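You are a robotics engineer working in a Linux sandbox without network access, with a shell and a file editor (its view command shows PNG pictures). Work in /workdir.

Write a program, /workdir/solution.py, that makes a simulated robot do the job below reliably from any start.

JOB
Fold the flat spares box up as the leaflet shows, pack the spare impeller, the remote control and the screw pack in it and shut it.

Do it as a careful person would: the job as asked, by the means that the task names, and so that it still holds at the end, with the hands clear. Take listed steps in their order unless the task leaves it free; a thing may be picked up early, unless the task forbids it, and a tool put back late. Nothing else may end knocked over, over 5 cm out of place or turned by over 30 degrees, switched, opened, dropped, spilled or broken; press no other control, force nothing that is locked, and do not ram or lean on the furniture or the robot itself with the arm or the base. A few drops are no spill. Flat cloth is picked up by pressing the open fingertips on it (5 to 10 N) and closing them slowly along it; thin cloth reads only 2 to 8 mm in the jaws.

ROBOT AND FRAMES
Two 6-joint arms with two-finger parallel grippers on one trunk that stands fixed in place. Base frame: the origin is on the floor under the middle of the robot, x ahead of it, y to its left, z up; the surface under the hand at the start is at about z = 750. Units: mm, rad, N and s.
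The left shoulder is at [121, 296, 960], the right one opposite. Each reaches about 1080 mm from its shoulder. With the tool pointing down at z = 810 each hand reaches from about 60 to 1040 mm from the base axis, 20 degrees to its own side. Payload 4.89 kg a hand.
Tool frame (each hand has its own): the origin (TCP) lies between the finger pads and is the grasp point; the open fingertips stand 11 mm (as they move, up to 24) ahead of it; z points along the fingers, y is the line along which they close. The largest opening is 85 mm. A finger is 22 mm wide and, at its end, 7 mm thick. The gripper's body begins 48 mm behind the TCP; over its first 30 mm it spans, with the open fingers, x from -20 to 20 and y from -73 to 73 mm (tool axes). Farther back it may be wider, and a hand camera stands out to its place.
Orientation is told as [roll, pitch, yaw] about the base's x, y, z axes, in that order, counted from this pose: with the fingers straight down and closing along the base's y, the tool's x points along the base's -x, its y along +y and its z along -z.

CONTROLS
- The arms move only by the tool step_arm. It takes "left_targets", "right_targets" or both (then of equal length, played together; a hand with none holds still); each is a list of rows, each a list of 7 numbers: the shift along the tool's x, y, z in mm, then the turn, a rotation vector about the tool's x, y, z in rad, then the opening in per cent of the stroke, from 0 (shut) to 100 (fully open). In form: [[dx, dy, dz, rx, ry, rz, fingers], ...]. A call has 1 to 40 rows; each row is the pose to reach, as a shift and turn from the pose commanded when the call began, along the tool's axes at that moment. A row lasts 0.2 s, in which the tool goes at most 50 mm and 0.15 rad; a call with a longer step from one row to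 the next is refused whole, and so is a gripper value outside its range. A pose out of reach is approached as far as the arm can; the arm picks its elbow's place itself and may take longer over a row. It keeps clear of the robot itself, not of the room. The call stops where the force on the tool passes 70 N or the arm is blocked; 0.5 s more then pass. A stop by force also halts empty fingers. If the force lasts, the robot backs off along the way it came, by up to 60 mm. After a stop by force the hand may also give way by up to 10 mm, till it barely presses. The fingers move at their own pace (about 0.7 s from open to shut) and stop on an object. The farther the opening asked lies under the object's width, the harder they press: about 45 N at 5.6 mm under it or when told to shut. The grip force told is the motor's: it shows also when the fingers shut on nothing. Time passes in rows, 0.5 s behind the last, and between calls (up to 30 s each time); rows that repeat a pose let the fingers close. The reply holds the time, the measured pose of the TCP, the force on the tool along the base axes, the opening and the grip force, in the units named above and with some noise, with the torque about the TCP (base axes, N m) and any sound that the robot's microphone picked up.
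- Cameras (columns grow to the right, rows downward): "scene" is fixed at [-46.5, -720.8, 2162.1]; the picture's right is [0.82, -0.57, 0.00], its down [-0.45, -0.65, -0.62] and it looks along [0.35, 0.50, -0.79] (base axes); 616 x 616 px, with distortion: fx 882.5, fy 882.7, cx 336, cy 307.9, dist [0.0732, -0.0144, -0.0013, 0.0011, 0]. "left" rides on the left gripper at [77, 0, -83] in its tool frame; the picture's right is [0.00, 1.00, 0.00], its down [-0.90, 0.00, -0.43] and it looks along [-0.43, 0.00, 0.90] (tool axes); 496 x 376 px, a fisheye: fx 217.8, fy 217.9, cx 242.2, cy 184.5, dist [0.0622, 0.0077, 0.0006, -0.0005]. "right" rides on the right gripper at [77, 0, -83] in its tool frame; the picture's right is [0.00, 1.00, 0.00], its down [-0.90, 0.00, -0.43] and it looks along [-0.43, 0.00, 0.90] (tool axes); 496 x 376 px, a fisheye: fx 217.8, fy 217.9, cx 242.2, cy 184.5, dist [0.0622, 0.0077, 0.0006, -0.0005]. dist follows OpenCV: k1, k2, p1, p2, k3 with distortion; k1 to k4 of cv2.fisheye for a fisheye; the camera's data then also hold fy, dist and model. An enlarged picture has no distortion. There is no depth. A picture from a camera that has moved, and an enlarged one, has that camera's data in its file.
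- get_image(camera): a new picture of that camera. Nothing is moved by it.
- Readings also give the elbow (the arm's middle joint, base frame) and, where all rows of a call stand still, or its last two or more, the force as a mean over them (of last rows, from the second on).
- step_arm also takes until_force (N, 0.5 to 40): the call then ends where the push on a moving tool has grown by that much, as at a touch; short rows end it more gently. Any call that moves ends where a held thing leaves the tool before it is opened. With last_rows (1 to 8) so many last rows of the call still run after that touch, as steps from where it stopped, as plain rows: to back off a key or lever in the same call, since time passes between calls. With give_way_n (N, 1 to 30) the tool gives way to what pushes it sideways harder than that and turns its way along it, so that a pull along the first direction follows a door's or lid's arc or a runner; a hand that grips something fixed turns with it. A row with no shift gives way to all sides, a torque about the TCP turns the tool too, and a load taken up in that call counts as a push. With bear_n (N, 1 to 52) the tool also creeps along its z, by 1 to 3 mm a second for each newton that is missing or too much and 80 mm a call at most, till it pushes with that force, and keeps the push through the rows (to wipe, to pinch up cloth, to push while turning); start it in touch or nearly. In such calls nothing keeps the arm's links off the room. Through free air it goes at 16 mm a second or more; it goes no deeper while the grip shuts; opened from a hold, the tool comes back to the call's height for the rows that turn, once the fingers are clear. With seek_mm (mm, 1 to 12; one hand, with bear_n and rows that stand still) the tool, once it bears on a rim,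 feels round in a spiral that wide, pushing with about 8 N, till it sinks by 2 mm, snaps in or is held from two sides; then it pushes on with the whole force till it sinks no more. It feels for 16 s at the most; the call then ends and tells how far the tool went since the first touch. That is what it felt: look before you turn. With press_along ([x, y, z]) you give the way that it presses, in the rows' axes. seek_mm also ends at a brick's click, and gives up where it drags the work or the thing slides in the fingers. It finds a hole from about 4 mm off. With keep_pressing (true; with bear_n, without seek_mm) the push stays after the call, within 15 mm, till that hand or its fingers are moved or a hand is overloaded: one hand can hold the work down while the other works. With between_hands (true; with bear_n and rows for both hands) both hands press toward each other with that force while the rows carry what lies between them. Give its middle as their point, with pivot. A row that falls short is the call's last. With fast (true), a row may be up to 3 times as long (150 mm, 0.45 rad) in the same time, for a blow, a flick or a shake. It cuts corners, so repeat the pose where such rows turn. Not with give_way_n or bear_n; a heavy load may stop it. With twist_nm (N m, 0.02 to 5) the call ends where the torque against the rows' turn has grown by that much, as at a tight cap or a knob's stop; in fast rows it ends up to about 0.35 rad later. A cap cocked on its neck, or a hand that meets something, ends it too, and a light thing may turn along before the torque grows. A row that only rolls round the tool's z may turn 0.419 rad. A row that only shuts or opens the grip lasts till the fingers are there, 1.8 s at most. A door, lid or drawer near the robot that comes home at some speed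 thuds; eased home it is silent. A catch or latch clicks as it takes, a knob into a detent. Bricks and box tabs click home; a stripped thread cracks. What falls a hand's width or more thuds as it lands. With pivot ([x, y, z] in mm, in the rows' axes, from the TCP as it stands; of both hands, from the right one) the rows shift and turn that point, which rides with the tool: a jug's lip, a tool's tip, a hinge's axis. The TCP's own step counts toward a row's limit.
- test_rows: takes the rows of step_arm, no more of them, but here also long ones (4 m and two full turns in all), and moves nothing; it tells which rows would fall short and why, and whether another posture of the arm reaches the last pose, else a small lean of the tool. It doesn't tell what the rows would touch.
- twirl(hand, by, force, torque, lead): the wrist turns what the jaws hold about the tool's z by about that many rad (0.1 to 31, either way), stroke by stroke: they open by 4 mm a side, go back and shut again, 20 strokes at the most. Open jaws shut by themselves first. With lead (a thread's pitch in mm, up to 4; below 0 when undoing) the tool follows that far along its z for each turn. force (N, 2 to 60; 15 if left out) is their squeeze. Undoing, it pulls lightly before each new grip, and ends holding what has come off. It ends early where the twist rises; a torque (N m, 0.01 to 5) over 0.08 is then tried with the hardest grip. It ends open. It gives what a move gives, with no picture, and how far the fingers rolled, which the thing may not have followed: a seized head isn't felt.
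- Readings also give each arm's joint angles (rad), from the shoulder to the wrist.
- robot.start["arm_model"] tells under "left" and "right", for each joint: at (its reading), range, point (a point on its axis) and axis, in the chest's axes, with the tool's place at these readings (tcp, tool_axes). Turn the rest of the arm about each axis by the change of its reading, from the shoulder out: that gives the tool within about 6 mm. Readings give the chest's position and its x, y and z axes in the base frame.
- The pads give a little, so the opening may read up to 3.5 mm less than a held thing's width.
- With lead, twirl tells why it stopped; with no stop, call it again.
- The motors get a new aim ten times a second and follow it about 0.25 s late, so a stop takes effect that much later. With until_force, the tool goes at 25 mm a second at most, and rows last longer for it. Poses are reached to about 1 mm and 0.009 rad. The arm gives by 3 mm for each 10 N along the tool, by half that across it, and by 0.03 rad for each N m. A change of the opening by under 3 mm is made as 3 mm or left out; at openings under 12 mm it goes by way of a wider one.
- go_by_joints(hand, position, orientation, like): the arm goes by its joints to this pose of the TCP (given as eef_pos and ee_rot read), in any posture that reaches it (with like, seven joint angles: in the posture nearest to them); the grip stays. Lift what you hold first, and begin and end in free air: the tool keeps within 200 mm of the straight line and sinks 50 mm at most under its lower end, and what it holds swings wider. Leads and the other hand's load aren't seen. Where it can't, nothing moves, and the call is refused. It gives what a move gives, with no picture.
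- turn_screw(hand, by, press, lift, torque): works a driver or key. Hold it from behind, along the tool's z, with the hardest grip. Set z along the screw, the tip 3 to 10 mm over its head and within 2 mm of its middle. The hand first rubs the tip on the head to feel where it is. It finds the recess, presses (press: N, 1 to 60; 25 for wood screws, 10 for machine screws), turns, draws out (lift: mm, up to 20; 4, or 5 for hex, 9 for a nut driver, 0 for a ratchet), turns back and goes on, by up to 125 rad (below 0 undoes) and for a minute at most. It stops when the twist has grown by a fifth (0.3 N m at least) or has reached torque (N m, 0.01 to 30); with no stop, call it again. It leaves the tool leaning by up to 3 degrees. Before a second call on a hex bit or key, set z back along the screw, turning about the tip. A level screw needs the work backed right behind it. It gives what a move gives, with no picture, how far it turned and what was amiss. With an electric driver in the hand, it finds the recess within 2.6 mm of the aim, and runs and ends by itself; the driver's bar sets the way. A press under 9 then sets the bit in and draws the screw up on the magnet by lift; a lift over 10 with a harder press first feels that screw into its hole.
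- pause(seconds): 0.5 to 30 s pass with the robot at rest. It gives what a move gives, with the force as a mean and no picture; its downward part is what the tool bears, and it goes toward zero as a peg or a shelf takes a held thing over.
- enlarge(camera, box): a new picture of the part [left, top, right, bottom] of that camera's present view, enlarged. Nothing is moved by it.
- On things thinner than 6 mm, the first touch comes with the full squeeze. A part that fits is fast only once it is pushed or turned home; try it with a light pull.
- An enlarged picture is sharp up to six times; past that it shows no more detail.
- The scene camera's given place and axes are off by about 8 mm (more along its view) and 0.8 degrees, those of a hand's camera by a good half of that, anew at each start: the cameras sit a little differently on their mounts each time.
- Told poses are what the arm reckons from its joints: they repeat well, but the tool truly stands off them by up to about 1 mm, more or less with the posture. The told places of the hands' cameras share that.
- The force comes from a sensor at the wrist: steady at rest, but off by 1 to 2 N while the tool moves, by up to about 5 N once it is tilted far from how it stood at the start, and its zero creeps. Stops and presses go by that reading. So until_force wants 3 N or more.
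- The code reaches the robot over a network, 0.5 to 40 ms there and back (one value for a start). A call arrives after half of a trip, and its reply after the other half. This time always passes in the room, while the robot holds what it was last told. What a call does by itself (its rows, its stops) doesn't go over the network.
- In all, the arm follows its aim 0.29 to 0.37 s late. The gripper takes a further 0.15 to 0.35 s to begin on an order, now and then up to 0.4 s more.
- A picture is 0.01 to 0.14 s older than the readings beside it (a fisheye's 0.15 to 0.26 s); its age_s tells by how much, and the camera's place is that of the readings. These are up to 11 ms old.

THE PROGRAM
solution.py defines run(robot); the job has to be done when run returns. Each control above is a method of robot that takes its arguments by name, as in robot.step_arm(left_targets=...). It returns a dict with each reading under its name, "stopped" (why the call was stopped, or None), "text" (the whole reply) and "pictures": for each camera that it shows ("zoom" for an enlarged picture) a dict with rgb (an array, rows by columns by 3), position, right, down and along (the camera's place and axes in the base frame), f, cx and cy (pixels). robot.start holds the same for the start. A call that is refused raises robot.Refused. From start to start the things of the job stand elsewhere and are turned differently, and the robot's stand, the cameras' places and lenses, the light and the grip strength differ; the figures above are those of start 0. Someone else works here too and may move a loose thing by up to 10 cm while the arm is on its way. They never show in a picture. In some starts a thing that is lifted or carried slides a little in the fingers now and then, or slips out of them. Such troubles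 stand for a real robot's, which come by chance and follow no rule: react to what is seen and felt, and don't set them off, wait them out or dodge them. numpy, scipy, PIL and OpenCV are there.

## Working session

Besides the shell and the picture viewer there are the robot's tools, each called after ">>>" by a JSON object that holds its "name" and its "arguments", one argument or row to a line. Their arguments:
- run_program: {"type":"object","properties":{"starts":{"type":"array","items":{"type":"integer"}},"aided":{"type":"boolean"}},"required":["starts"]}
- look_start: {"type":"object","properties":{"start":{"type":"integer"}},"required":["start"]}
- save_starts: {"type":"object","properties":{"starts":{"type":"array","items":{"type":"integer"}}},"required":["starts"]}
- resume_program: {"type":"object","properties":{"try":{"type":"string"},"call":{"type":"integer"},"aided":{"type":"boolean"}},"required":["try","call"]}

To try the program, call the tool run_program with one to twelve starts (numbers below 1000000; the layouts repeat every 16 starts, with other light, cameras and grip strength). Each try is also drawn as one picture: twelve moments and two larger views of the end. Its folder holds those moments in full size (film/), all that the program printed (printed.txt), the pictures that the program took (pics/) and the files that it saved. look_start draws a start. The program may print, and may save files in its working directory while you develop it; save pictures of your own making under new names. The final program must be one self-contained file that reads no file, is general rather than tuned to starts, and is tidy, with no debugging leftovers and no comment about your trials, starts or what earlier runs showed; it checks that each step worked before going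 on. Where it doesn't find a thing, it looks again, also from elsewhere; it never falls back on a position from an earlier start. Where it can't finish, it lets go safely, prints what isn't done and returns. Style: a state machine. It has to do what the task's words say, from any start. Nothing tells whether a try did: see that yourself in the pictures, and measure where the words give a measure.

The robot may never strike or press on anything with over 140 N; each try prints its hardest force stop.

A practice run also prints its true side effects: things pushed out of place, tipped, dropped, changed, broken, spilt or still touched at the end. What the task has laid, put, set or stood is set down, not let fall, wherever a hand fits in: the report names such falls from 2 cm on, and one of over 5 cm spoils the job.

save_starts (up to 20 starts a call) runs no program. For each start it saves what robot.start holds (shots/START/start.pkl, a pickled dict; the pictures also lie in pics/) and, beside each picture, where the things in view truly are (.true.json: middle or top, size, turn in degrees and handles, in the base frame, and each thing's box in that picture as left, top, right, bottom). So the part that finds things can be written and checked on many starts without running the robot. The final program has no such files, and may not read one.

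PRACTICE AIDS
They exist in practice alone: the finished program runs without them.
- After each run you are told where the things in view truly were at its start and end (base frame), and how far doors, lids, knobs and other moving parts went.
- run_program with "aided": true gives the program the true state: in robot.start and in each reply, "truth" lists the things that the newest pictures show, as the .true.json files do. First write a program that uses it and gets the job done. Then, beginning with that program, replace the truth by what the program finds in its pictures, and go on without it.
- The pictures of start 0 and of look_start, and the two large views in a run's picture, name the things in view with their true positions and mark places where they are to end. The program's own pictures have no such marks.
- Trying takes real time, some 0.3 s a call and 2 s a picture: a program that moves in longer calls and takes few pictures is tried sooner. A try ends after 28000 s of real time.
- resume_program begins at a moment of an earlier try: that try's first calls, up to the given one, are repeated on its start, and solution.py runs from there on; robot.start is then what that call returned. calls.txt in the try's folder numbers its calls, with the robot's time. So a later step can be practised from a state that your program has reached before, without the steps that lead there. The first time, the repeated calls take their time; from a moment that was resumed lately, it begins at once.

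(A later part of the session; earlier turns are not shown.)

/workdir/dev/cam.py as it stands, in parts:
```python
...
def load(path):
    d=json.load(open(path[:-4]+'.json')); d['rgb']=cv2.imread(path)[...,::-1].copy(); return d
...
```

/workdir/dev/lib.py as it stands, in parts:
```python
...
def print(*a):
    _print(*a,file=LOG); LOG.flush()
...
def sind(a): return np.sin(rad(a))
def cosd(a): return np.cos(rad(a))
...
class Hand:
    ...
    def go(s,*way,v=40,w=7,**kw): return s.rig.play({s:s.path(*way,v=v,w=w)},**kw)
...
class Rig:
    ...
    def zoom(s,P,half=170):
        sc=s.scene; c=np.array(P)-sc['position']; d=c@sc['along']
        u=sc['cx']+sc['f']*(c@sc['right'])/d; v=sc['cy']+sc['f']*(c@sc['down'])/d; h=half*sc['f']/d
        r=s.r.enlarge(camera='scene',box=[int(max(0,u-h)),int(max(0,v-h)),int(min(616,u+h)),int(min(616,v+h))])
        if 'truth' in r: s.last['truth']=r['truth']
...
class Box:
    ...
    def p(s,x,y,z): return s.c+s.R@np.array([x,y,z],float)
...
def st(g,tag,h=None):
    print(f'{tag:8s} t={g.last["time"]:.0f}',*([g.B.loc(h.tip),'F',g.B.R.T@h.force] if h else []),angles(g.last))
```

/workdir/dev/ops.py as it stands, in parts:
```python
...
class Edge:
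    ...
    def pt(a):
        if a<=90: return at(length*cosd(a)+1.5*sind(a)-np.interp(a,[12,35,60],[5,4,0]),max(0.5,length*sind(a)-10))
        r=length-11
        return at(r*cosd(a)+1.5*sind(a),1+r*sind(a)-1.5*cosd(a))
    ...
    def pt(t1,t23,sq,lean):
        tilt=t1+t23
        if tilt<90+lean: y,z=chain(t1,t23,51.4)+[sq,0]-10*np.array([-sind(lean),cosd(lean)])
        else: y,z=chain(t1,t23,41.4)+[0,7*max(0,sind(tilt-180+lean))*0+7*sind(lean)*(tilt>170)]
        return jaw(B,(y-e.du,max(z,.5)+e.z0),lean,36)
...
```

```bash
cd /workdir; cat dev/lib.py
```

```text
import json, time, math
import numpy as np, cv2
from scipy.spatial.transform import Rotation as Rot
np.set_printoptions(precision=1,suppress=True,linewidth=160)
LOG=open('log.txt','w')
_print=print
def print(*a):
    _print(*a,file=LOG); LOG.flush()
R0=np.diag([-1.,1.,-1.])
TIP=23.6
rad=np.radians
def sind(a): return np.sin(rad(a))
def cosd(a): return np.cos(rad(a))
def rz(a): return Rot.from_euler('z',a,degrees=True).as_matrix()
def attitude(o):
    """o=(camera azimuth, lean toward +x, lean toward +y) in degrees"""
    return Rot.from_rotvec(rad([-o[2],o[1],0])).as_matrix()@rz(o[0]-180)@R0
def reach(gap):
    """fingertip ahead of TCP at that opening"""
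    return TIP-57*(math.sqrt(1-(5.5/57)**2)-math.sqrt(1-((gap/2-5.5)/57)**2))*0.96
class Arm:
    """Kinematics and capsule hull of one arm."""
    def __init__(s,model,chest):
        k=[0,1,3,4,5,6]; s.k=k
        s.at=np.array(model['at'])[k]; s.range=np.array(model['range'])[k]
        s.pt=np.array(model['point'],float)[k]+chest; s.ax=np.array(model['axis'],float)[k]
        s.ax/=np.linalg.norm(s.ax,axis=1)[:,None]
        s.tcp=np.array(model['tcp'],float)+chest; s.Rt=Rot.from_matrix(np.array(model['tool_axes']).T).as_matrix()
    def fk(s,q):
        R=np.eye(3); t=np.zeros(3); P=[];A=[]
        for p,a,Q in zip(s.pt,s.ax,Rot.from_rotvec(s.ax*(q-s.at)[:,None]).as_matrix()):
            P.append(R@p+t); A.append(R@a); t=t+R@(p-Q@p); R=R@Q
        return np.array(P),np.array(A),R@s.tcp+t,R@s.Rt
    def ik(s,q,p,R):
        for _ in range(30):
            P,A,t,Rt=s.fk(q); e=np.r_[p-t,300*Rot.from_matrix(R@Rt.T).as_rotvec()]
            if np.linalg.norm(e)<.5: break
            J=np.r_[np.cross(A,t-P).T,300*A.T]
            d=np.linalg.solve(J.T@J+25*np.eye(6),J.T@e); q=q+d*min(1,.3/np.abs(d).max())
        return q,np.linalg.norm(e)
    def hull(s,q,gap):
        P,A,t,R=s.fk(q); x,y,z=R.T; w=t-242*z
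        side=(P[1]-P[0])/np.linalg.norm(P[1]-P[0]); lat=(P[4]-P[3])/np.linalg.norm(P[4]-P[3]); fw=(w-P[4])/np.linalg.norm(w-P[4])
        e1=P[2]+side*138; h=gap/2
        return dict(upper=(P[1],e1,55),elbow=(e1,P[2],62),fore=(P[2],P[3],45),w1=(P[3]-lat*15,P[4],45),w2=(P[4]-fw*15,w,45),w3=(w-z*15,t-125*z,43),
            links=(t-70*z-y*(45+h*.25),t-70*z+y*(45+h*.25),24),knuck=(t-30*z-y*(12+h),t-30*z+y*(12+h),19),cam=(t-120*z+30*x,t-99*z+80*x,22),block=(t-112*z-42*x,t-92*z-42*x,18),
            f1=(t-20*z+y*(h+3),t+8*z+y*(h+3),12),f2=(t-20*z-y*(h+3),t+8*z-y*(h+3),12))
def beads(H):
    f=np.linspace(0,1,12)[:,None]
    return np.concatenate([a+(b-a)*f for a,b,r in H.values()]),np.repeat([r for a,b,r in H.values()],12),np.repeat(list(H),12)
def clearance(HL,HR):
    (a,ra,na),(b,rb,nb)=beads(HL),beads(HR)
    D=np.linalg.norm(a[:,None]-b[None],axis=2)-ra[:,None]-rb[None]
    i,j=np.unravel_index(D.argmin(),D.shape); return D[i,j],f'{na[i]}-{nb[j]}'
class Hand:
    def __init__(s,rig,name):
        s.rig=rig; s.name=name; s.gap=min(85,rig.last[name+'_opening']); s.o=np.array([180.,0,0])
        if s.gap<2: s.gap=0
        s.sync()
    def measured(s):
        L=s.rig.last
        return np.array(L[s.name+'_eef_pos'],float), Rot.from_euler('xyz',L[s.name+'_ee_rot']).as_matrix()@R0
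    def sync(s):
        s.p,s.R=s.measured()
        up=-s.R[:,2]; t=math.degrees(math.acos(min(1,up[2])))/max(1e-9,math.hypot(*up[:2]))
        lean=up[:2]*t
        x=Rot.from_rotvec(rad([-lean[1],lean[0],0])).as_matrix().T@s.R[:,0]
        az=math.degrees(math.atan2(x[1],x[0])); lo=-50 if s.name=='left' else 35
        s.o=np.array([(az-lo)%360+lo,*lean])
    @property
    def force(s): return np.array(s.rig.last[s.name+'_force'])
    @property
    def tip(s):
        p,R=s.measured(); return p+R[:,2]*reach(s.gap)
    @property
    def aim(s): return s.p+s.R[:,2]*reach(s.gap)
    def path(s,*way,v=40,w=7):
        cur=(s.aim,s.o,s.gap); out=[]
        for wp in way:
            if not isinstance(wp,tuple): wp=(wp,)
            wp=(*wp,None,None)[:3]
            nxt=tuple(c if a is None else np.array(a,float) for a,c in zip(wp,cur))
            n=max(1,math.ceil(max(np.linalg.norm(nxt[0]-cur[0])/v,np.linalg.norm(nxt[1]-cur[1])/w)-1e-6))
            for i in range(1,n+1):
                t,o,gap=(a+(b-a)*i/n for a,b in zip(cur,nxt))
                R=attitude(o); out.append((t-R[:,2]*reach(float(gap)),R,float(gap),o))
            cur=nxt
        return out
    def go(s,*way,v=40,w=7,**kw): return s.rig.play({s:s.path(*way,v=v,w=w)},**kw)
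    def touch(s,to,force=3,v=2):
        return not s.go(to,v=v,until_force=force)
    def press(s,force):
        s.go(None,None,bear_n=force,keep_pressing=True,press_along=[float(a) for a in s.R.T@[0,0,-1]])
class Rig:
    def __init__(s,robot):
        s.r=robot; s.last=robot.start; s.L=Hand(s,'left'); s.R=Hand(s,'right'); s.T={}
        s.arms={h:Arm(MODEL[h.name],np.array([0,0,960.])) for h in (s.L,s.R)}; s.scene=SCENE
    def guard(s,paths,n):
        q={h:np.array(s.last[h.name+'_joint angles'])[a.k] for h,a in s.arms.items()}
        H={h:a.hull(q[h],h.gap) for h,a in s.arms.items()}; worst=(1e9,'')
        for i in sorted({*range(0,n,3),n-1}):
            for h,p in paths.items():
                q[h],e=s.arms[h].ik(q[h],p[i][0],p[i][1]); H[h]=s.arms[h].hull(q[h],p[i][2])
                if e>2 or abs(q[h][5])>3.03: raise RuntimeError(f'reach {h.name} {e} {q[h]}')
                b,r,nm=beads(H[h]); j=(b[:,1]+r).argmax()
                if b[j,1]+r[j]>545 and h.aim[1]<300: print('   wall?',nm[j],b[j,1]+r[j])
            worst=min(worst,clearance(H[s.L],H[s.R]))
        if worst[0]<25: print(f'   near {worst[0]:.0f} {worst[1]}',[(h.name,g_[-1][0].round()) for h,g_ in paths.items()])
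        if worst[0]<3: raise RuntimeError('arms')
    def play(s,paths,**kw):
        n=max(len(p) for p in paths.values())
        paths={h:p+[p[-1]]*(n-len(p)) for h,p in paths.items()}
        s.guard(paths,n)
        k=-(-n//40); m=-(-n//k)
        for i in range(0,n,m):
            args={h.name+'_targets':[[*map(float,h.R.T@(q-h.p)),*map(float,Rot.from_matrix(h.R.T@R).as_rotvec()),min(100,g/0.85)] for q,R,g,o in p[i:i+m]] for h,p in paths.items()}
            s.last=s.r.step_arm(**args,**kw)
            extra=[l[:200] for l in s.last['text'].split('\n') if l and not l.startswith(('time','left_','right_','chest','left joints','right joints','truth','stops')) and 'as was asked' not in l]
            if extra: print('   !',*extra)
            for h,p in paths.items(): h.p,h.R,h.gap,h.o=p[i:i+m][-1]
            if s.last['stopped'] or 'bear_n' in kw:
                for h in paths: h.sync()
            if s.last['stopped'] and 'as was asked' not in s.last['stopped']: raise RuntimeError('stop')
            if s.last['stopped']: return False
        return True
    def wait(s,t): s.last=s.r.pause(seconds=t)
    def look(s,*cams):
        for c in cams:
            r=s.r.get_image(camera=c)
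            if 'truth' in r: s.last['truth']=r['truth']
    def zoom(s,P,half=170):
        sc=s.scene; c=np.array(P)-sc['position']; d=c@sc['along']
        u=sc['cx']+sc['f']*(c@sc['right'])/d; v=sc['cy']+sc['f']*(c@sc['down'])/d; h=half*sc['f']/d
        r=s.r.enlarge(camera='scene',box=[int(max(0,u-h)),int(max(0,v-h)),int(min(616,u+h)),int(min(616,v+h))])
        if 'truth' in r: s.last['truth']=r['truth']
def truth(r):
    return {t['name'].replace('flat spares box ',''):t for t in r.get('truth',[])}
class Box:
    def __init__(s,c,yaw): s.c=np.array([c[0],c[1],750.]); s.yaw=yaw; s.R=rz(yaw)
    def p(s,x,y,z): return s.c+s.R@np.array([x,y,z],float)
    def d(s,x,y,z): return s.R@np.array([x,y,z],float)
    def loc(s,p): return s.R.T@(np.asarray(p)-s.c)
    def o(s,az,lx=0,ly=0):
        return np.array([az+(s.yaw%360)-180,*s.d(lx,ly,0)[:2]])
def true_box(r):
    T=truth(r); A=[];Bp=[]
    for n,q in (('left side',(-101.5,0)),('right side',(101.5,0)),('front wall',(0,-81.5)),('back wall',(0,81.5))):
        if n in T: A.append(q); Bp.append(T[n]['pivot'][:2])
    if 'lid' in T and abs(T['lid']['pivot'][2]-751.5)<1.6 and abs(T['lid']['centre'][2]-751.5)<2: A.append((0,211.3)); Bp.append(T['lid']['centre'][:2])
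    b=T['flat spares box']; yaw=b['yaw']
    A.append((0,0)); Bp.append(b['centre'][:2]); A=np.array(A,float); Bp=np.array(Bp)
    if len(A)>=4:
        a=A-A.mean(0); c=Bp-Bp.mean(0); y2=np.degrees(np.arctan2((a[:,0]*c[:,1]-a[:,1]*c[:,0]).sum(),(a*c).sum()))
        yaw+=np.clip((y2-yaw+180)%360-180,-.5,.5)
    return Box(Bp.mean(0)-rz(yaw)[:2,:2]@A.mean(0),yaw%360)
def angles(r):
    T=truth(r); b=T.get('flat spares box')
    ab=lambda n:''.join(w[0] for w in n.split()) if ' ' in n else n
    return ' '.join(f"{ab(n)}={t['now']:.0f}" for n,t in sorted(T.items()) if 'now' in t and abs(t['now'])>0.5)+(f" box({b['centre'][0]:.0f},{b['centre'][1]:.0f},{b['centre'][2]-751:.0f};{b['yaw']%360:.0f},t{b['tilt']})" if b else '')
def st(g,tag,h=None):
    print(f'{tag:8s} t={g.last["time"]:.0f}',*([g.B.loc(h.tip),'F',g.B.R.T@h.force] if h else []),angles(g.last))
```

```bash
cd /workdir; cat dev/ops.py; cat dev/steps.py; cat dev/m1.py dev/m5.py; cat dev/build.py
```

```text
def drag(g,goal):
    L,R=g.L,g.R
    for _ in range(2):
        g.look('scene','left','right'); g.B=B=true_box(g.last); st(g,'drag')
        turn=goal.yaw-B.yaw
        if abs(turn)<3 and np.linalg.norm(goal.c-B.c)<15: break
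        sign={L:1,R:-1} if turn>0 else {L:-1,R:1}
        m0=B.p(0,68,0); m1=goal.p(0,68,0)
        k={h:round(((160 if h is L else 200)-B.yaw-turn/2)/90) for h in (L,R)}
        def at(h,f,out,z):
            yaw=B.yaw+turn*f
            x,y=np.array((134,150.3) if k[h]%2 else (131,146))+out*np.array([.9,.45])
            return (m0+(m1-m0)*f+rz(yaw)@[sign[h]*x,y-68,z],np.array([yaw+90*k[h],0,0]),0)
        g.play({h:h.path(at(h,0,11,100),at(h,0,11,8)) for h in (L,R)})
        for h in (L,R): h.touch(at(h,0,11,-5)[0])
        z={h:B.loc(h.tip)[2]-2.5 for h in (L,R)}; F0={h:h.force[2]-1 for h in (L,R)}
        n=math.ceil(max(abs(turn)/25,np.linalg.norm(m1-m0)/60))
        g.play({h:h.path(at(h,0,11,z[h]),at(h,0,0,z[h]),v=4) for h in (L,R)})
        for i in range(n):
            g.play({h:h.path(*[at(h,(i+f)/n,0,z[h]) for f in np.linspace(.1,1,10)]) for h in (L,R)})
            print(L.force,R.force)
            for h in (L,R): z[h]+=np.clip((h.force[2]-F0[h]-7)/4,-1.5,1.5)
        g.play({h:h.path(at(h,1,8,z[h]+2),at(h,1,8,120)) for h in (L,R)})
def hold(g,h,x,y,o,force=28):
    B=g.B
    h.go((B.p(x,y,110),o,0),B.p(x,y,12))
    h.touch(B.p(x,y,-5)); h.press(force)
def release(g,h,up=110):
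    h.go(h.aim+[0,0,up]); h.sync()
def across(o,toward):
    y=attitude(o)[:,1]; return y*np.sign(y@toward)
class Edge:
    """A flat panel's free edge, taken with the inner face of the outer finger."""
    def __init__(s,g,h,hinge,out,length,az,gap=55):
        s.g,s.h,s.length,s.gap=g,h,length,gap; s.B=B=g.B; s.hinge=np.array([*hinge,0.]); s.out=np.array([*out,0.])
        s.o=B.o(az,*(s.out[:2]*6.5)); s.y=across(s.o,-B.d(*s.out))*gap/2; s.z0=0; s.du=0
    def at(s,u,z): return s.B.p(*(s.hinge+s.out*(u+s.du)+[0,0,z+s.z0]))+s.y
    def crack(s,to,N=18):
        g,h,at,length=s.g,s.h,s.at,s.length
        h.go((at(length+8,100),s.o,s.gap),at(length+8,8))
        h.touch(at(length+8,-6)); s.z0=s.B.loc(h.tip-s.y)[2]; F0=h.force
        h.go(at(length+8,-2),at(length-6,-2),at(length-6,-.8),v=3)
        s.du=np.clip((h.force-F0)@s.B.d(*s.out)/2.3-6,-6,4); sq=N/2.3
        def arc(a): return at((length-sq)*cosd(a)+1.5*sind(a),(length-sq*.7)*sind(a)-.8)
        h.go(arc(0),arc(0)); st(g,f'z0 {s.z0:.1f} du {s.du:.1f}',h)
        h.go(*[arc(a) for a in np.arange(3,to+1,3)],*[None]*4); st(g,'crack',h)
        h.go(*[arc(a) for a in np.arange(to,16,-8)],at(length+5,10),at(length+5,.5),v=10); st(g,'set',h)
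def fold_wall(g,h,hinge,out,length,az,over,gap=40,secs=7):
    e=Edge(g,h,hinge,out,length,az,gap); e.crack(33); at=e.at
    def pt(a):
        if a<=90: return at(length*cosd(a)+1.5*sind(a)-np.interp(a,[12,35,60],[5,4,0]),max(0.5,length*sind(a)-10))
        r=length-11
        return at(r*cosd(a)+1.5*sind(a),1+r*sind(a)-1.5*cosd(a))
    h.go(pt(12),pt(12),v=4)
    h.go(*[pt(a) for a in np.linspace(15,45,11)]); st(g,'45',h)
    h.go(*[pt(a) for a in np.linspace(49,over,20)]); g.wait(secs); st(g,'over',h)
    h.go(*[pt(a) for a in np.linspace(over,90,5)],at(20,length-8),at(20,110)); st(g,'rest',h)
def chain(t1,t23,r):
    """(y,z) of the point on the inner wall's outer face, r from its crease"""
    p=np.array([-81.5,1.5])
    for l,a in ((53.2,t1),(6.6,t1+t23/2),(r,t1+t23)): p=p+l*np.array([-cosd(a),sind(a)])
    return p+1.5*np.array([-sind(a),-cosd(a)])
def jaw(B,O,lean,gap):
    """waypoint with the outer fingertip at (y,z)=O"""
    return (B.p(0,O[0]+gap/2*cosd(lean),O[1]+gap/2*sind(lean)),B.o(180,0,-lean),gap)
def raise_front(g,h):
    e=Edge(g,h,(0,-138),(0,-1),54.7,180,36); e.crack(48); B=g.B
    def pt(t1,t23,sq,lean):
        tilt=t1+t23
        if tilt<90+lean: y,z=chain(t1,t23,51.4)+[sq,0]-10*np.array([-sind(lean),cosd(lean)])
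        else: y,z=chain(t1,t23,41.4)+[0,7*max(0,sind(tilt-180+lean))*0+7*sind(lean)*(tilt>170)]
        return jaw(B,(y-e.du,max(z,.5)+e.z0),lean,36)
    h.go(pt(0,11,3,6.5),pt(0,11,3,6.5),v=4); st(g,'under',h)
    K=np.array([(0,11,3,6.5),(6,22,3,6.5),(15,35,3,6.5),(30,42,2,6.5),(50,42,0,10),(70,40,0,18),(86,38,0,22)])
    W=[pt(*(a+(b-a)*f)) for a,b in zip(K,K[1:]) for f in np.linspace(0,1,6)[1:]]
    h.go(*W); g.wait(2); st(g,'raised',h)
    h.go(*W[-2:-12:-2],jaw(B,(-150,95),20,36),jaw(B,(-170,115),20,36),jaw(B,(-170,115),20,0)); st(g,'rest',h)
def curl_front(g,h):
    B=g.B
    def pt(y,z,lean=0): return (B.p(0,y,z),B.o(90,0,-lean),0)
    h.go(pt(-178,100),v=25); F0=h.force
    h.go(pt(-155,82),pt(-120,92),pt(-85,95),pt(-64,92),v=10); st(g,'up',h)
    h.go(*[pt(*k) for k in [(-63,84),(-66,75),(-71,65),(-76,57),(-76,50)]],v=3); st(g,'top',h)
    for k in [(-70,48),(-65,46),(-61,45),(-57,45),(-50,46)]:
        h.go(pt(*k),None,None,None,v=1.5); st(g,str(k),h)
    K=[np.array([-75+11,54.7])+(r*np.array([cosd(a),-sind(a)])+1.5*np.array([sind(a),cosd(a)])) for a,r in ((35,26),(48,31),(60,35),(70,36),(80,37),(90,37))]
    K+=[K[-1]+[-3,0],K[-1]+[-6,0]]
    for i,k in enumerate(K):
        h.go(pt(*k),v=3); st(g,str(np.round(k)),h)
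        if np.linalg.norm(h.force-F0)>24: break
    g.zoom(g.B.p(0,-40,0))
    h.go(pt(-45,max(25,k[1])),pt(-35,70),pt(-70,120),v=12)
    st(g,'rest',h)
def fold_ear(g,h,sx,sy,side,over,o,secs=6):
    B=g.B; z=18
    def pt(a,r=38,clear=0):
        along=np.array([-sx*sind(a),sy*cosd(a),0]); normal=np.array([sx*cosd(a),sy*sind(a),0])
        n=attitude(o).T@B.d(*normal)
        half=max(11*abs(n[0])+7*abs(n[1]),7*abs(n[0])+12.5*abs(n[1]))
        return B.p(*(np.array([sx*(101.5+30*cosd(side)),sy*78.3,z])+along*r+normal*(half+1.5+clear)))
    h.go((pt(-12,46,12)+[0,0,80],o,0),pt(-12,46,12))
    def arc(a): return pt(a,np.interp(a,[40,110],[46,34]))
    h.go(*[arc(a) for a in np.linspace(-12,90,14)]); st(g,'ear90',h)
    h.go(*[arc(a) for a in np.linspace(90,over,10)]); g.wait(secs); st(g,'over',h)
    h.go(*[arc(a) for a in np.linspace(over,65,9)],arc(65)+[0,0,80]); st(g,'rest',h)
def nudge(g,h,sx,y,o):
    B=g.B
    h.go((B.p(sx*135,y,95),o,0),B.p(sx*135,y,44),B.p(sx*122,y,44))
    h.go(B.p(sx*113.5,y,44),None,None,v=4); st(g,'nudge',h)
    h.go(B.p(sx*124,y,44),v=2); h.go(B.p(sx*130,y,44),B.p(sx*130,y,130)); st(g,'rest',h)
def sides(g,L,R):
    B=g.B
    g.play({L:L.path((B.p(0,-120,130),(135,0,0))),R:R.path((B.p(0,200,130),(270,0,0)))})
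    for sx in (-1,1):
        hold(g,L,-sx*60,-25,B.o(180,0,-28))
        g.look('left'); g.B=B=true_box(g.last)
        R.go(B.p(sx*135,200,130))
        fold_wall(g,R,(sx*101.5,20),(sx,0),53.2,270,156)
        R.go(B.p(sx*100,200,130))
        release(g,L)
    L.go((B.p(-120,-130,130),(180,0,0)))
def front(g,L,R):
    hold(g,R,0,45,g.B.o(180,0,35))
    g.look('right'); g.B=B=true_box(g.last)
    for sx in (-1,1): fold_ear(g,L,sx,-1,87,140,B.o(180))
    raise_front(g,L)
    for sx in (1,-1): nudge(g,L,sx,-55,B.o(180))
    L.go(B.p(-100,-170,130)); curl_front(g,L)
def main(g,L,R):
    drag(g,Box([620,-120],180))
    sides(g,L,R); front(g,L,R)
    g.zoom(g.B.p(0,0,0)); g.look('right','left')
def main(g,L,R):
    g.look('scene','left','right'); g.B=true_box(g.last)
    curl_front(g,L)
    g.zoom(g.B.p(0,0,0)); g.look('right','left')
import sys,pickle
start=int(sys.argv[1]); d=pickle.load(open(f'shots/{start}/start.pkl','rb'))
sc={k:(v.tolist() if hasattr(v,'tolist') else v) for k,v in d['pictures']['scene'].items() if k!='rgb'}
src=open('dev/lib.py').read()+f"MODEL={d['arm_model']!r}\nSCENE={{k:np.array(v) for k,v in {sc!r}.items()}}\n"+open('dev/ops.py').read()+open('dev/steps.py').read()+open(sys.argv[2]).read()
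src+='''
def run(robot):
    import traceback
    g=Rig(robot)
    try: main(g,g.L,g.R)
    except Exception: print(traceback.format_exc()[-600:]); g.zoom(g.B.p(0,30,0),230); g.look('left','right')
'''
open('solution.py','w').write(src)
```

```bash
cd /workdir; ls runs | tail -8; d=$(ls -d runs/* | tail -1); cat $d/log.txt; ls $d $d/pics; python3 - <<'E'
import json
t=json.load(open([__import__('glob').glob('shots/3/pics/*scene*.true.json')][0][0]))
for x in (t if isinstance(t,list) else t.get('truth',t)): print(x)
E
```

```text
021_start3
022_start3
023_start3
024_start3
025_start3
026_start3
027_start3
028_start3
up       t=203 [  0.4 -65.6  91.2] F [-0.4 -3.8  1. ] fw=91 iw=26 lbe=-12 lfe=91 ls=84 rbe=-13 rfe=91 rs=84 wt=15 box(620,-119,0;181,t0)
top      t=207 [ -0.2 -74.6  58.2] F [ 1.1  0.4 17. ] fw=83 iw=30 lbe=-12 lfe=89 ls=85 rbe=-13 rfe=89 rs=85 wt=68 box(620,-119,0;181,t0)
(-70, 48) t=209 [ -0.3 -69.2  57. ] F [ 2.8 -0.4 18.9] fw=88 iw=20 lbe=-12 lfe=96 ls=86 rbe=-13 rfe=96 rs=86 wt=73 box(620,-119,0;181,t0)
(-65, 46) t=211 [ -0.2 -66.4  56.8] F [ 4.4 -6.9 23.7] fw=91 iw=17 lbe=-12 lfe=100 ls=87 rbe=-13 rfe=100 rs=87 wt=74 box(620,-119,0;181,t0)
(-61, 45) t=213 [ -1.2 -64.1  56.4] F [  2.3 -11.6  24.6] fw=91 iw=16 lbe=-12 lfe=100 ls=87 rbe=-13 rfe=100 rs=87 wt=75 box(620,-119,0;181,t0)
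(-57, 45) t=215 [ -2.1 -60.2  56. ] F [  1.5 -10.3  24.3] fw=91 iw=16 lbe=-12 lfe=100 ls=87 rbe=-13 rfe=100 rs=87 wt=76 box(620,-119,0;181,t0)
(-50, 46) t=217 [ -1.5 -50.5  53.9] F [-0.4 -4.2 15.9] fw=91 iw=28 lbe=-12 lfe=99 ls=88 rbe=-13 rfe=99 rs=88 wt=74 box(620,-119,0;181,t0)
[-42.  41.] t=218 [ -0.4 -41.8  42.8] F [-1.   0.9  5.2] fw=90 iw=30 lbe=-12 lfe=93 ls=89 rbe=-13 rfe=93 rs=89 wt=90 box(620,-119,0;181,t0)
[-42.  33.] t=220 [ -0.2 -41.4  35.1] F [-0.7  1.4  5.5] fw=90 iw=34 lbe=-12 lfe=92 ls=90 rbe=-13 rfe=92 rs=90 wt=98 box(620,-119,0;181,t0)
[-45.  25.] t=221 [  0.7 -43.7  27.8] F [-0.   3.   5.5] fw=90 iw=46 lbe=-12 lfe=91 ls=90 rbe=-13 rfe=91 rs=90 wt=98 box(620,-119,0;181,t0)
[-50.  21.] t=222 [  0.3 -48.4  23.7] F [0.8 4.  4. ] fw=90 iw=56 lbe=-12 lfe=90 ls=90 rbe=-13 rfe=90 rs=90 wt=98 box(620,-119,0;181,t0)
[-56.  19.] t=223 [  0.2 -51.7  22.9] F [ 0.5 12.2  8.7] fw=89 iw=62 lbe=-12 lfe=90 ls=90 rbe=-13 rfe=90 rs=90 wt=97 box(620,-119,0;181,t0)
[-62.  18.] t=224 [  0.4 -52.2  23. ] F [-0.4 27.2  7.2] fw=89 iw=63 lbe=-12 lfe=90 ls=90 rbe=-13 rfe=90 rs=90 wt=97 box(620,-119,0;181,t0)
rest     t=228 [  0.9 -70.6 119.1] F [ 0.   0.7 -0.2] fw=52 iw=32 lbe=-12 lfe=85 ls=86 rbe=-13 rfe=85 rs=87 wt=56 box(620,-118,0;181,t0)
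runs/028_start3:
calls.txt
film
film.png
log.txt
pics
printed.txt
solution.py

runs/028_start3/pics:
119_scene.json
119_scene.png
120_left.json
120_left.png
121_right.json
121_right.png
138_zoom.json
138_zoom.png
140_zoom.json
140_zoom.png
141_right.json
141_right.png
142_left.json
142_left.png
time_s
things
```

```bash
cd /workdir; python3 - <<'E'
import json,glob
t=json.load(open(glob.glob('shots/3/pics/*scene*.true.json')[0]))
for x in t['things']: print(x)
E
tail -30 runs/028_start3/calls.txt | cut -c1-200
```

```text
{'name': 'flat spares box', 'centre': [619.0, 110.0, 751.0], 'size': [203.0, 163.0, 3.0], 'yaw': 156.0, 'tilt': 0, 'foot_top_z': [750.0, 753.0], 'box': [276, 301, 423, 458]}
{'name': 'spare impeller', 'centre': [980.0, 269.0, 760.0], 'size': [102.0, 103.0, 20.0], 'yaw': -56.0, 'tilt': 0, 'foot_top_z': [750.0, 770.0], 'box': [239, 141, 297, 197]}
{'name': 'flat spares box inside', 'top': [618.0, 108.0, 753.0], 'size': [176.0, 126.0], 'yaw': 156.0}
{'name': 'remote control', 'centre': [641.0, 405.0, 758.0], 'size': [36.0, 80.0, 17.0], 'yaw': -117.0, 'tilt': 0, 'foot_top_z': [750.0, 767.0], 'box': [147, 326, 192, 377]}
{'name': 'screw pack', 'centre': [742.0, 425.0, 760.0], 'size': [55.0, 38.0, 20.0], 'yaw': 108.0, 'tilt': 0, 'foot_top_z': [750.0, 770.0], 'box': [145, 275, 186, 307]}
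{'name': 'flat spares box right front ear', 'centre': [545.0, 260.0, 751.0], 'handles': [[558.0, 279.0, 751.0]], 'moves': 'turns', 'axis': [0.91, -0.4, 0.0], 'pivot': [533.0, 234.0, 751.0], 'now': -0.0, 'shut_open': [90.0, 0.0], 'box': [232, 395, 277, 439]}
{'name': 'flat spares box lid', 'centre': [533.0, -83.0, 751.0], 'moves': 'turns', 'axis': [-0.91, 0.4, 0.0], 'pivot': [564.0, -13.0, 751.0], 'now': 0.0, 'shut_open': [90.0, 0.0], 'box': [398, 379, 538, 523]}
{'name': 'flat spares box back wall', 'centre': [575.0, 11.0, 751.0], 'moves': 'turns', 'axis': [-0.91, 0.4, 0.0], 'pivot': [586.0, 35.0, 751.0], 'now': -0.0, 'shut_open': [90.0, 0.0], 'box': [366, 346, 449, 475]}
{'name': 'flat spares box left lid wing', 'centre': [639.0, -134.0, 751.0], 'handles': [[649.0, -152.0, 751.0]], 'moves': 'turns', 'axis': [-0.4, -0.91, 0.0], 'pivot': [622.0, -123.0, 751.0], 'now': 0.0, 'shut_open': [90.0, 0.0], 'box': [458, 355, 485, 368]}
{'name': 'flat spares box right lid wing', 'centre': [425.0, -39.0, 751.0], 'handles': [[404.0, -43.0, 751.0]], 'moves': 'turns', 'axis': [0.4, 0.91, 0.0], 'pivot': [445.0, -44.0, 751.0], 'now': 0.0, 'shut_open': [90.0, 0.0], 'box': [400, 474, 485, 541]}
{'name': 'flat spares box left back ear', 'centre': [692.0, -40.0, 751.0], 'handles': [[674.0, -57.0, 751.0]], 'moves': 'turns', 'axis': [-0.91, 0.4, 0.0], 'pivot': [705.0, -14.0, 751.0], 'now': 0.0, 'shut_open': [90.0, 0.0], 'box': [421, 318, 464, 360]}
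{'name': 'flat spares box lid flap', 'centre': [493.0, -173.0, 751.0], 'handles': [[487.0, -187.0, 751.0]], 'moves': 'turns', 'axis': [-0.91, 0.4, 0.0], 'pivot': [502.0, -153.0, 751.0], 'now': 0.0, 'shut_open': [90.0, 0.0], 'box': [490, 411, 560, 526]}
{'name': 'flat spares box right back ear', 'centre': [458.0, 64.0, 751.0], 'handles': [[453.0, 41.0, 751.0]], 'moves': 'turns', 'axis': [-0.91, 0.4, 0.0], 'pivot': [469.0, 91.0, 751.0], 'now': 0.0, 'shut_open': [90.0, 0.0], 'box': [350, 459, 398, 500]}
{'name': 'flat spares box inner wall', 'centre': [687.0, 263.0, 751.0], 'handles': [[694.0, 280.0, 751.0]], 'moves': 'turns', 'axis': [0.91, -0.4, 0.0], 'pivot': [676.0, 239.0, 751.0], 'now': -0.0, 'shut_open': [90.0, 0.0], 'box': [218, 275, 302, 391]}
{'name': 'flat spares box wall top', 'centre': [675.0, 236.0, 751.0], 'moves': 'turns', 'axis': [0.91, -0.4, 0.0], 'pivot': [673.0, 233.0, 751.0], 'now': -0.0, 'shut_open': [90.0, 0.0], 'box': [245, 287, 306, 392]}
{'name': 'flat spares box front wall', 'centre': [663.0, 209.0, 751.0], 'moves': 'turns', 'axis': [0.91, -0.4, 0.0], 'pivot': [652.0, 185.0, 751.0], 'now': -0.0, 'shut_open': [90.0, 0.0], 'box': [245, 286, 334, 410]}
82 183.8 s step_arm
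83 185.7 s step_arm
84 187.1 s step_arm
85 189.7 s step_arm
86 191.3 s step_arm
87 193.2 s step_arm
88 194.6 s step_arm
89 195.8 s step_arm
90 195.8 s get_image
91 195.9 s get_image
92 195.9 s get_image
93 199.2 s step_arm
94 202.6 s step_arm
95 206.8 s step_arm
96 209.1 s step_arm
97 211.1 s step_arm
98 212.9 s step_arm
99 214.8 s step_arm
100 217.0 s step_arm
101 218.4 s step_arm
102 219.6 s step_arm
103 220.8 s step_arm
104 222.1 s step_arm
105 223.3 s step_arm
106 224.5 s step_arm
107 224.6 s enlarge
108 227.6 s step_arm
109 227.6 s enlarge
110 227.6 s get_image
111 227.7 s get_image
```

View /workdir/runs/028_start3/pics/138_zoom.png

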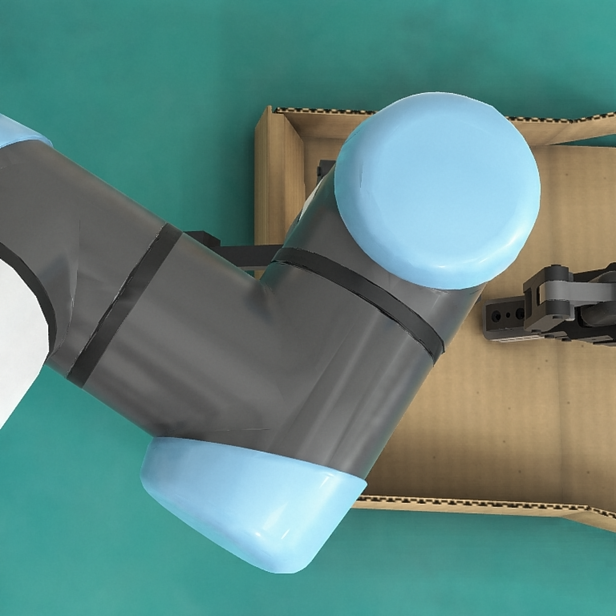

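```bash
cd /workdir; python3 - <<'E'
s=open('dev/ops.py').read()
old=s[s.index("    K=[np.array([-75+11,54.7])"):s.index("    g.zoom(g.B.p(0,-40,0))")]
new='''    K=[np.array([-75+11,54.7])+(r*np.array([cosd(a),-sind(a)])+1.5*np.array([sind(a),cosd(a)])) for a,r in ((35,28),(48,35),(60,38),(66,35),(72,32),(80,31),(90,31))]
    K+=[K[-1]+[-3,0],K[-1]+[-6,0],K[-1]+[-7,-3],K[-1]+[-7,-6],K[-1]+[-7,-9]]
    for i,k in enumerate(K):
        h.go(pt(*k),v=3); st(g,str(np.round(k)),h)
        if np.linalg.norm(h.force-F0)>34: break
'''
s=s.replace(old,new).replace("pt(-45,max(25,k[1])),pt(-35,70)","pt(-45,max(20,k[1])),pt(-35,70)")
open('dev/ops.py','w').write(s)
E
python3 dev/build.py 3 dev/m5.py
```

```text
(no output)
```

>>> {"name": "resume_program", "arguments": {
  "try": "026_start3",
  "call": 89,
  "aided": true
}}

```text
start 3: the program ran to its end; ended at 232 s after 27 calls; force stops 0; side effects: kit box is still touched; picture: runs/029_start3/film.png
truly, at the start (base frame, mm): flat spares box middle [619.0, 110.0, 751.0], turned 156.0 degrees; spare impeller middle [980.0, 269.0, 760.0], turned -56.0 degrees; flat spares box inside top [618.0, 108.0, 753.0], turned 156.0 degrees; remote control middle [641.0, 405.0, 758.0], turned -117.0 degrees; screw pack middle [742.0, 425.0, 760.0], turned 108.0 degrees; flat spares box right front ear middle [545.0, 260.0, 751.0], turned to -0.0 degrees (shut 90.0, open 0.0); flat spares box lid middle [533.0, -83.0, 751.0], turned to 0.0 degrees (shut 90.0, open 0.0); flat spares box back wall middle [575.0, 11.0, 751.0], turned to -0.0 degrees (shut 90.0, open 0.0); flat spares box left lid wing middle [639.0, -134.0, 751.0], turned to 0.0 degrees (shut 90.0, open 0.0); flat spares box right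 lid wing middle [425.0, -39.0, 751.0], turned to 0.0 degrees (shut 90.0, open 0.0); flat spares box left back ear middle [692.0, -40.0, 751.0], turned to 0.0 degrees (shut 90.0, open 0.0); flat spares box lid flap middle [493.0, -173.0, 751.0], turned to 0.0 degrees (shut 90.0, open 0.0); flat spares box right back ear middle [458.0, 64.0, 751.0], turned to 0.0 degrees (shut 90.0, open 0.0); flat spares box inner wall middle [687.0, 263.0, 751.0], turned to -0.0 degrees (shut 90.0, open 0.0); flat spares box wall top middle [675.0, 236.0, 751.0], turned to -0.0 degrees (shut 90.0, open 0.0); flat spares box front wall middle [663.0, 209.0, 751.0], turned to -0.0 degrees (shut 90.0, open 0.0)
truly, at the end (base frame, mm): flat spares box middle [620.0, -116.0, 751.0], turned -179.0 degrees; spare impeller middle [980.0, 269.0, 760.0], turned -56.0 degrees; flat spares box inside top [620.0, -117.0, 753.0], turned -179.0 degrees; remote control middle [641.0, 405.0, 758.0], turned -117.0 degrees; screw pack middle [742.0, 425.0, 760.0], turned 108.0 degrees; flat spares box back wall middle [622.0, -224.0, 752.0], turned to 0.0 degrees (shut 90.0, open 0.0); flat spares box inner wall middle [617.0, -25.0, 815.0], turned to 35.3 degrees (shut 90.0, open 0.0); flat spares box wall top middle [617.0, -3.0, 797.0], turned to 56.1 degrees (shut 90.0, open 0.0); flat spares box right back ear middle [513.0, -225.0, 778.0], turned to -12.6 degrees (shut 90.0, open 0.0); flat spares box left back ear middle [732.0, -220.0, 778.0], turned to -12.5 degrees (shut 90.0, open 0.0); flat spares box right side middle [516.0, -118.0, 778.0], turned to 86.6 degrees (shut 90.0, open 0.0); flat spares box left side middle [723.0, -113.0, 778.0], turned to 86.5 degrees (shut 90.0, open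 0.0); flat spares box front wall middle [617.0, -18.0, 773.0], turned to 52.1 degrees (shut 90.0, open 0.0); flat spares box right front ear middle [544.0, -37.0, 780.0], turned to 84.7 degrees (shut 90.0, open 0.0); flat spares box left front ear middle [691.0, -33.0, 780.0], turned to 84.7 degrees (shut 90.0, open 0.0); flat spares box lid middle [625.0, -327.0, 752.0], turned to -0.0 degrees (shut 90.0, open 0.0)
truly, parts that move: flat spares box right front ear turns from 90 (shut) to 0 (open) degrees: -0 at the start, -0 to 99.6 on the way, 84.7 at the end; flat spares box lid turns from 90 (shut) to 0 (open) degrees: 0 at the start, -0.1 to 0 on the way, -0 at the end; flat spares box back wall turns from 90 (shut) to 0 (open) degrees: -0 at the start, -0 to -0 on the way, 0 at the end; flat spares box left lid wing turns from 90 (shut) to 0 (open) degrees: 0 at the start, 0 to 0 on the way, 0 at the end; flat spares box right lid wing turns from 90 (shut) to 0 (open) degrees: 0 at the start, 0 to 0 on the way, 0 at the end; flat spares box left back ear turns from 90 (shut) to 0 (open) degrees: 0 at the start, -12.5 to 0 on the way, -12.5 at the end; flat spares box lid flap turns from 90 (shut) to 0 (open) degrees: 0 at the start, 0 to 0 on the way, 0 at the end; flat spares box right back ear turns from 90 (shut) to 0 (open) degrees: 0 at the start, -12.6 to 0 on the way, -12.6 at the end
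```

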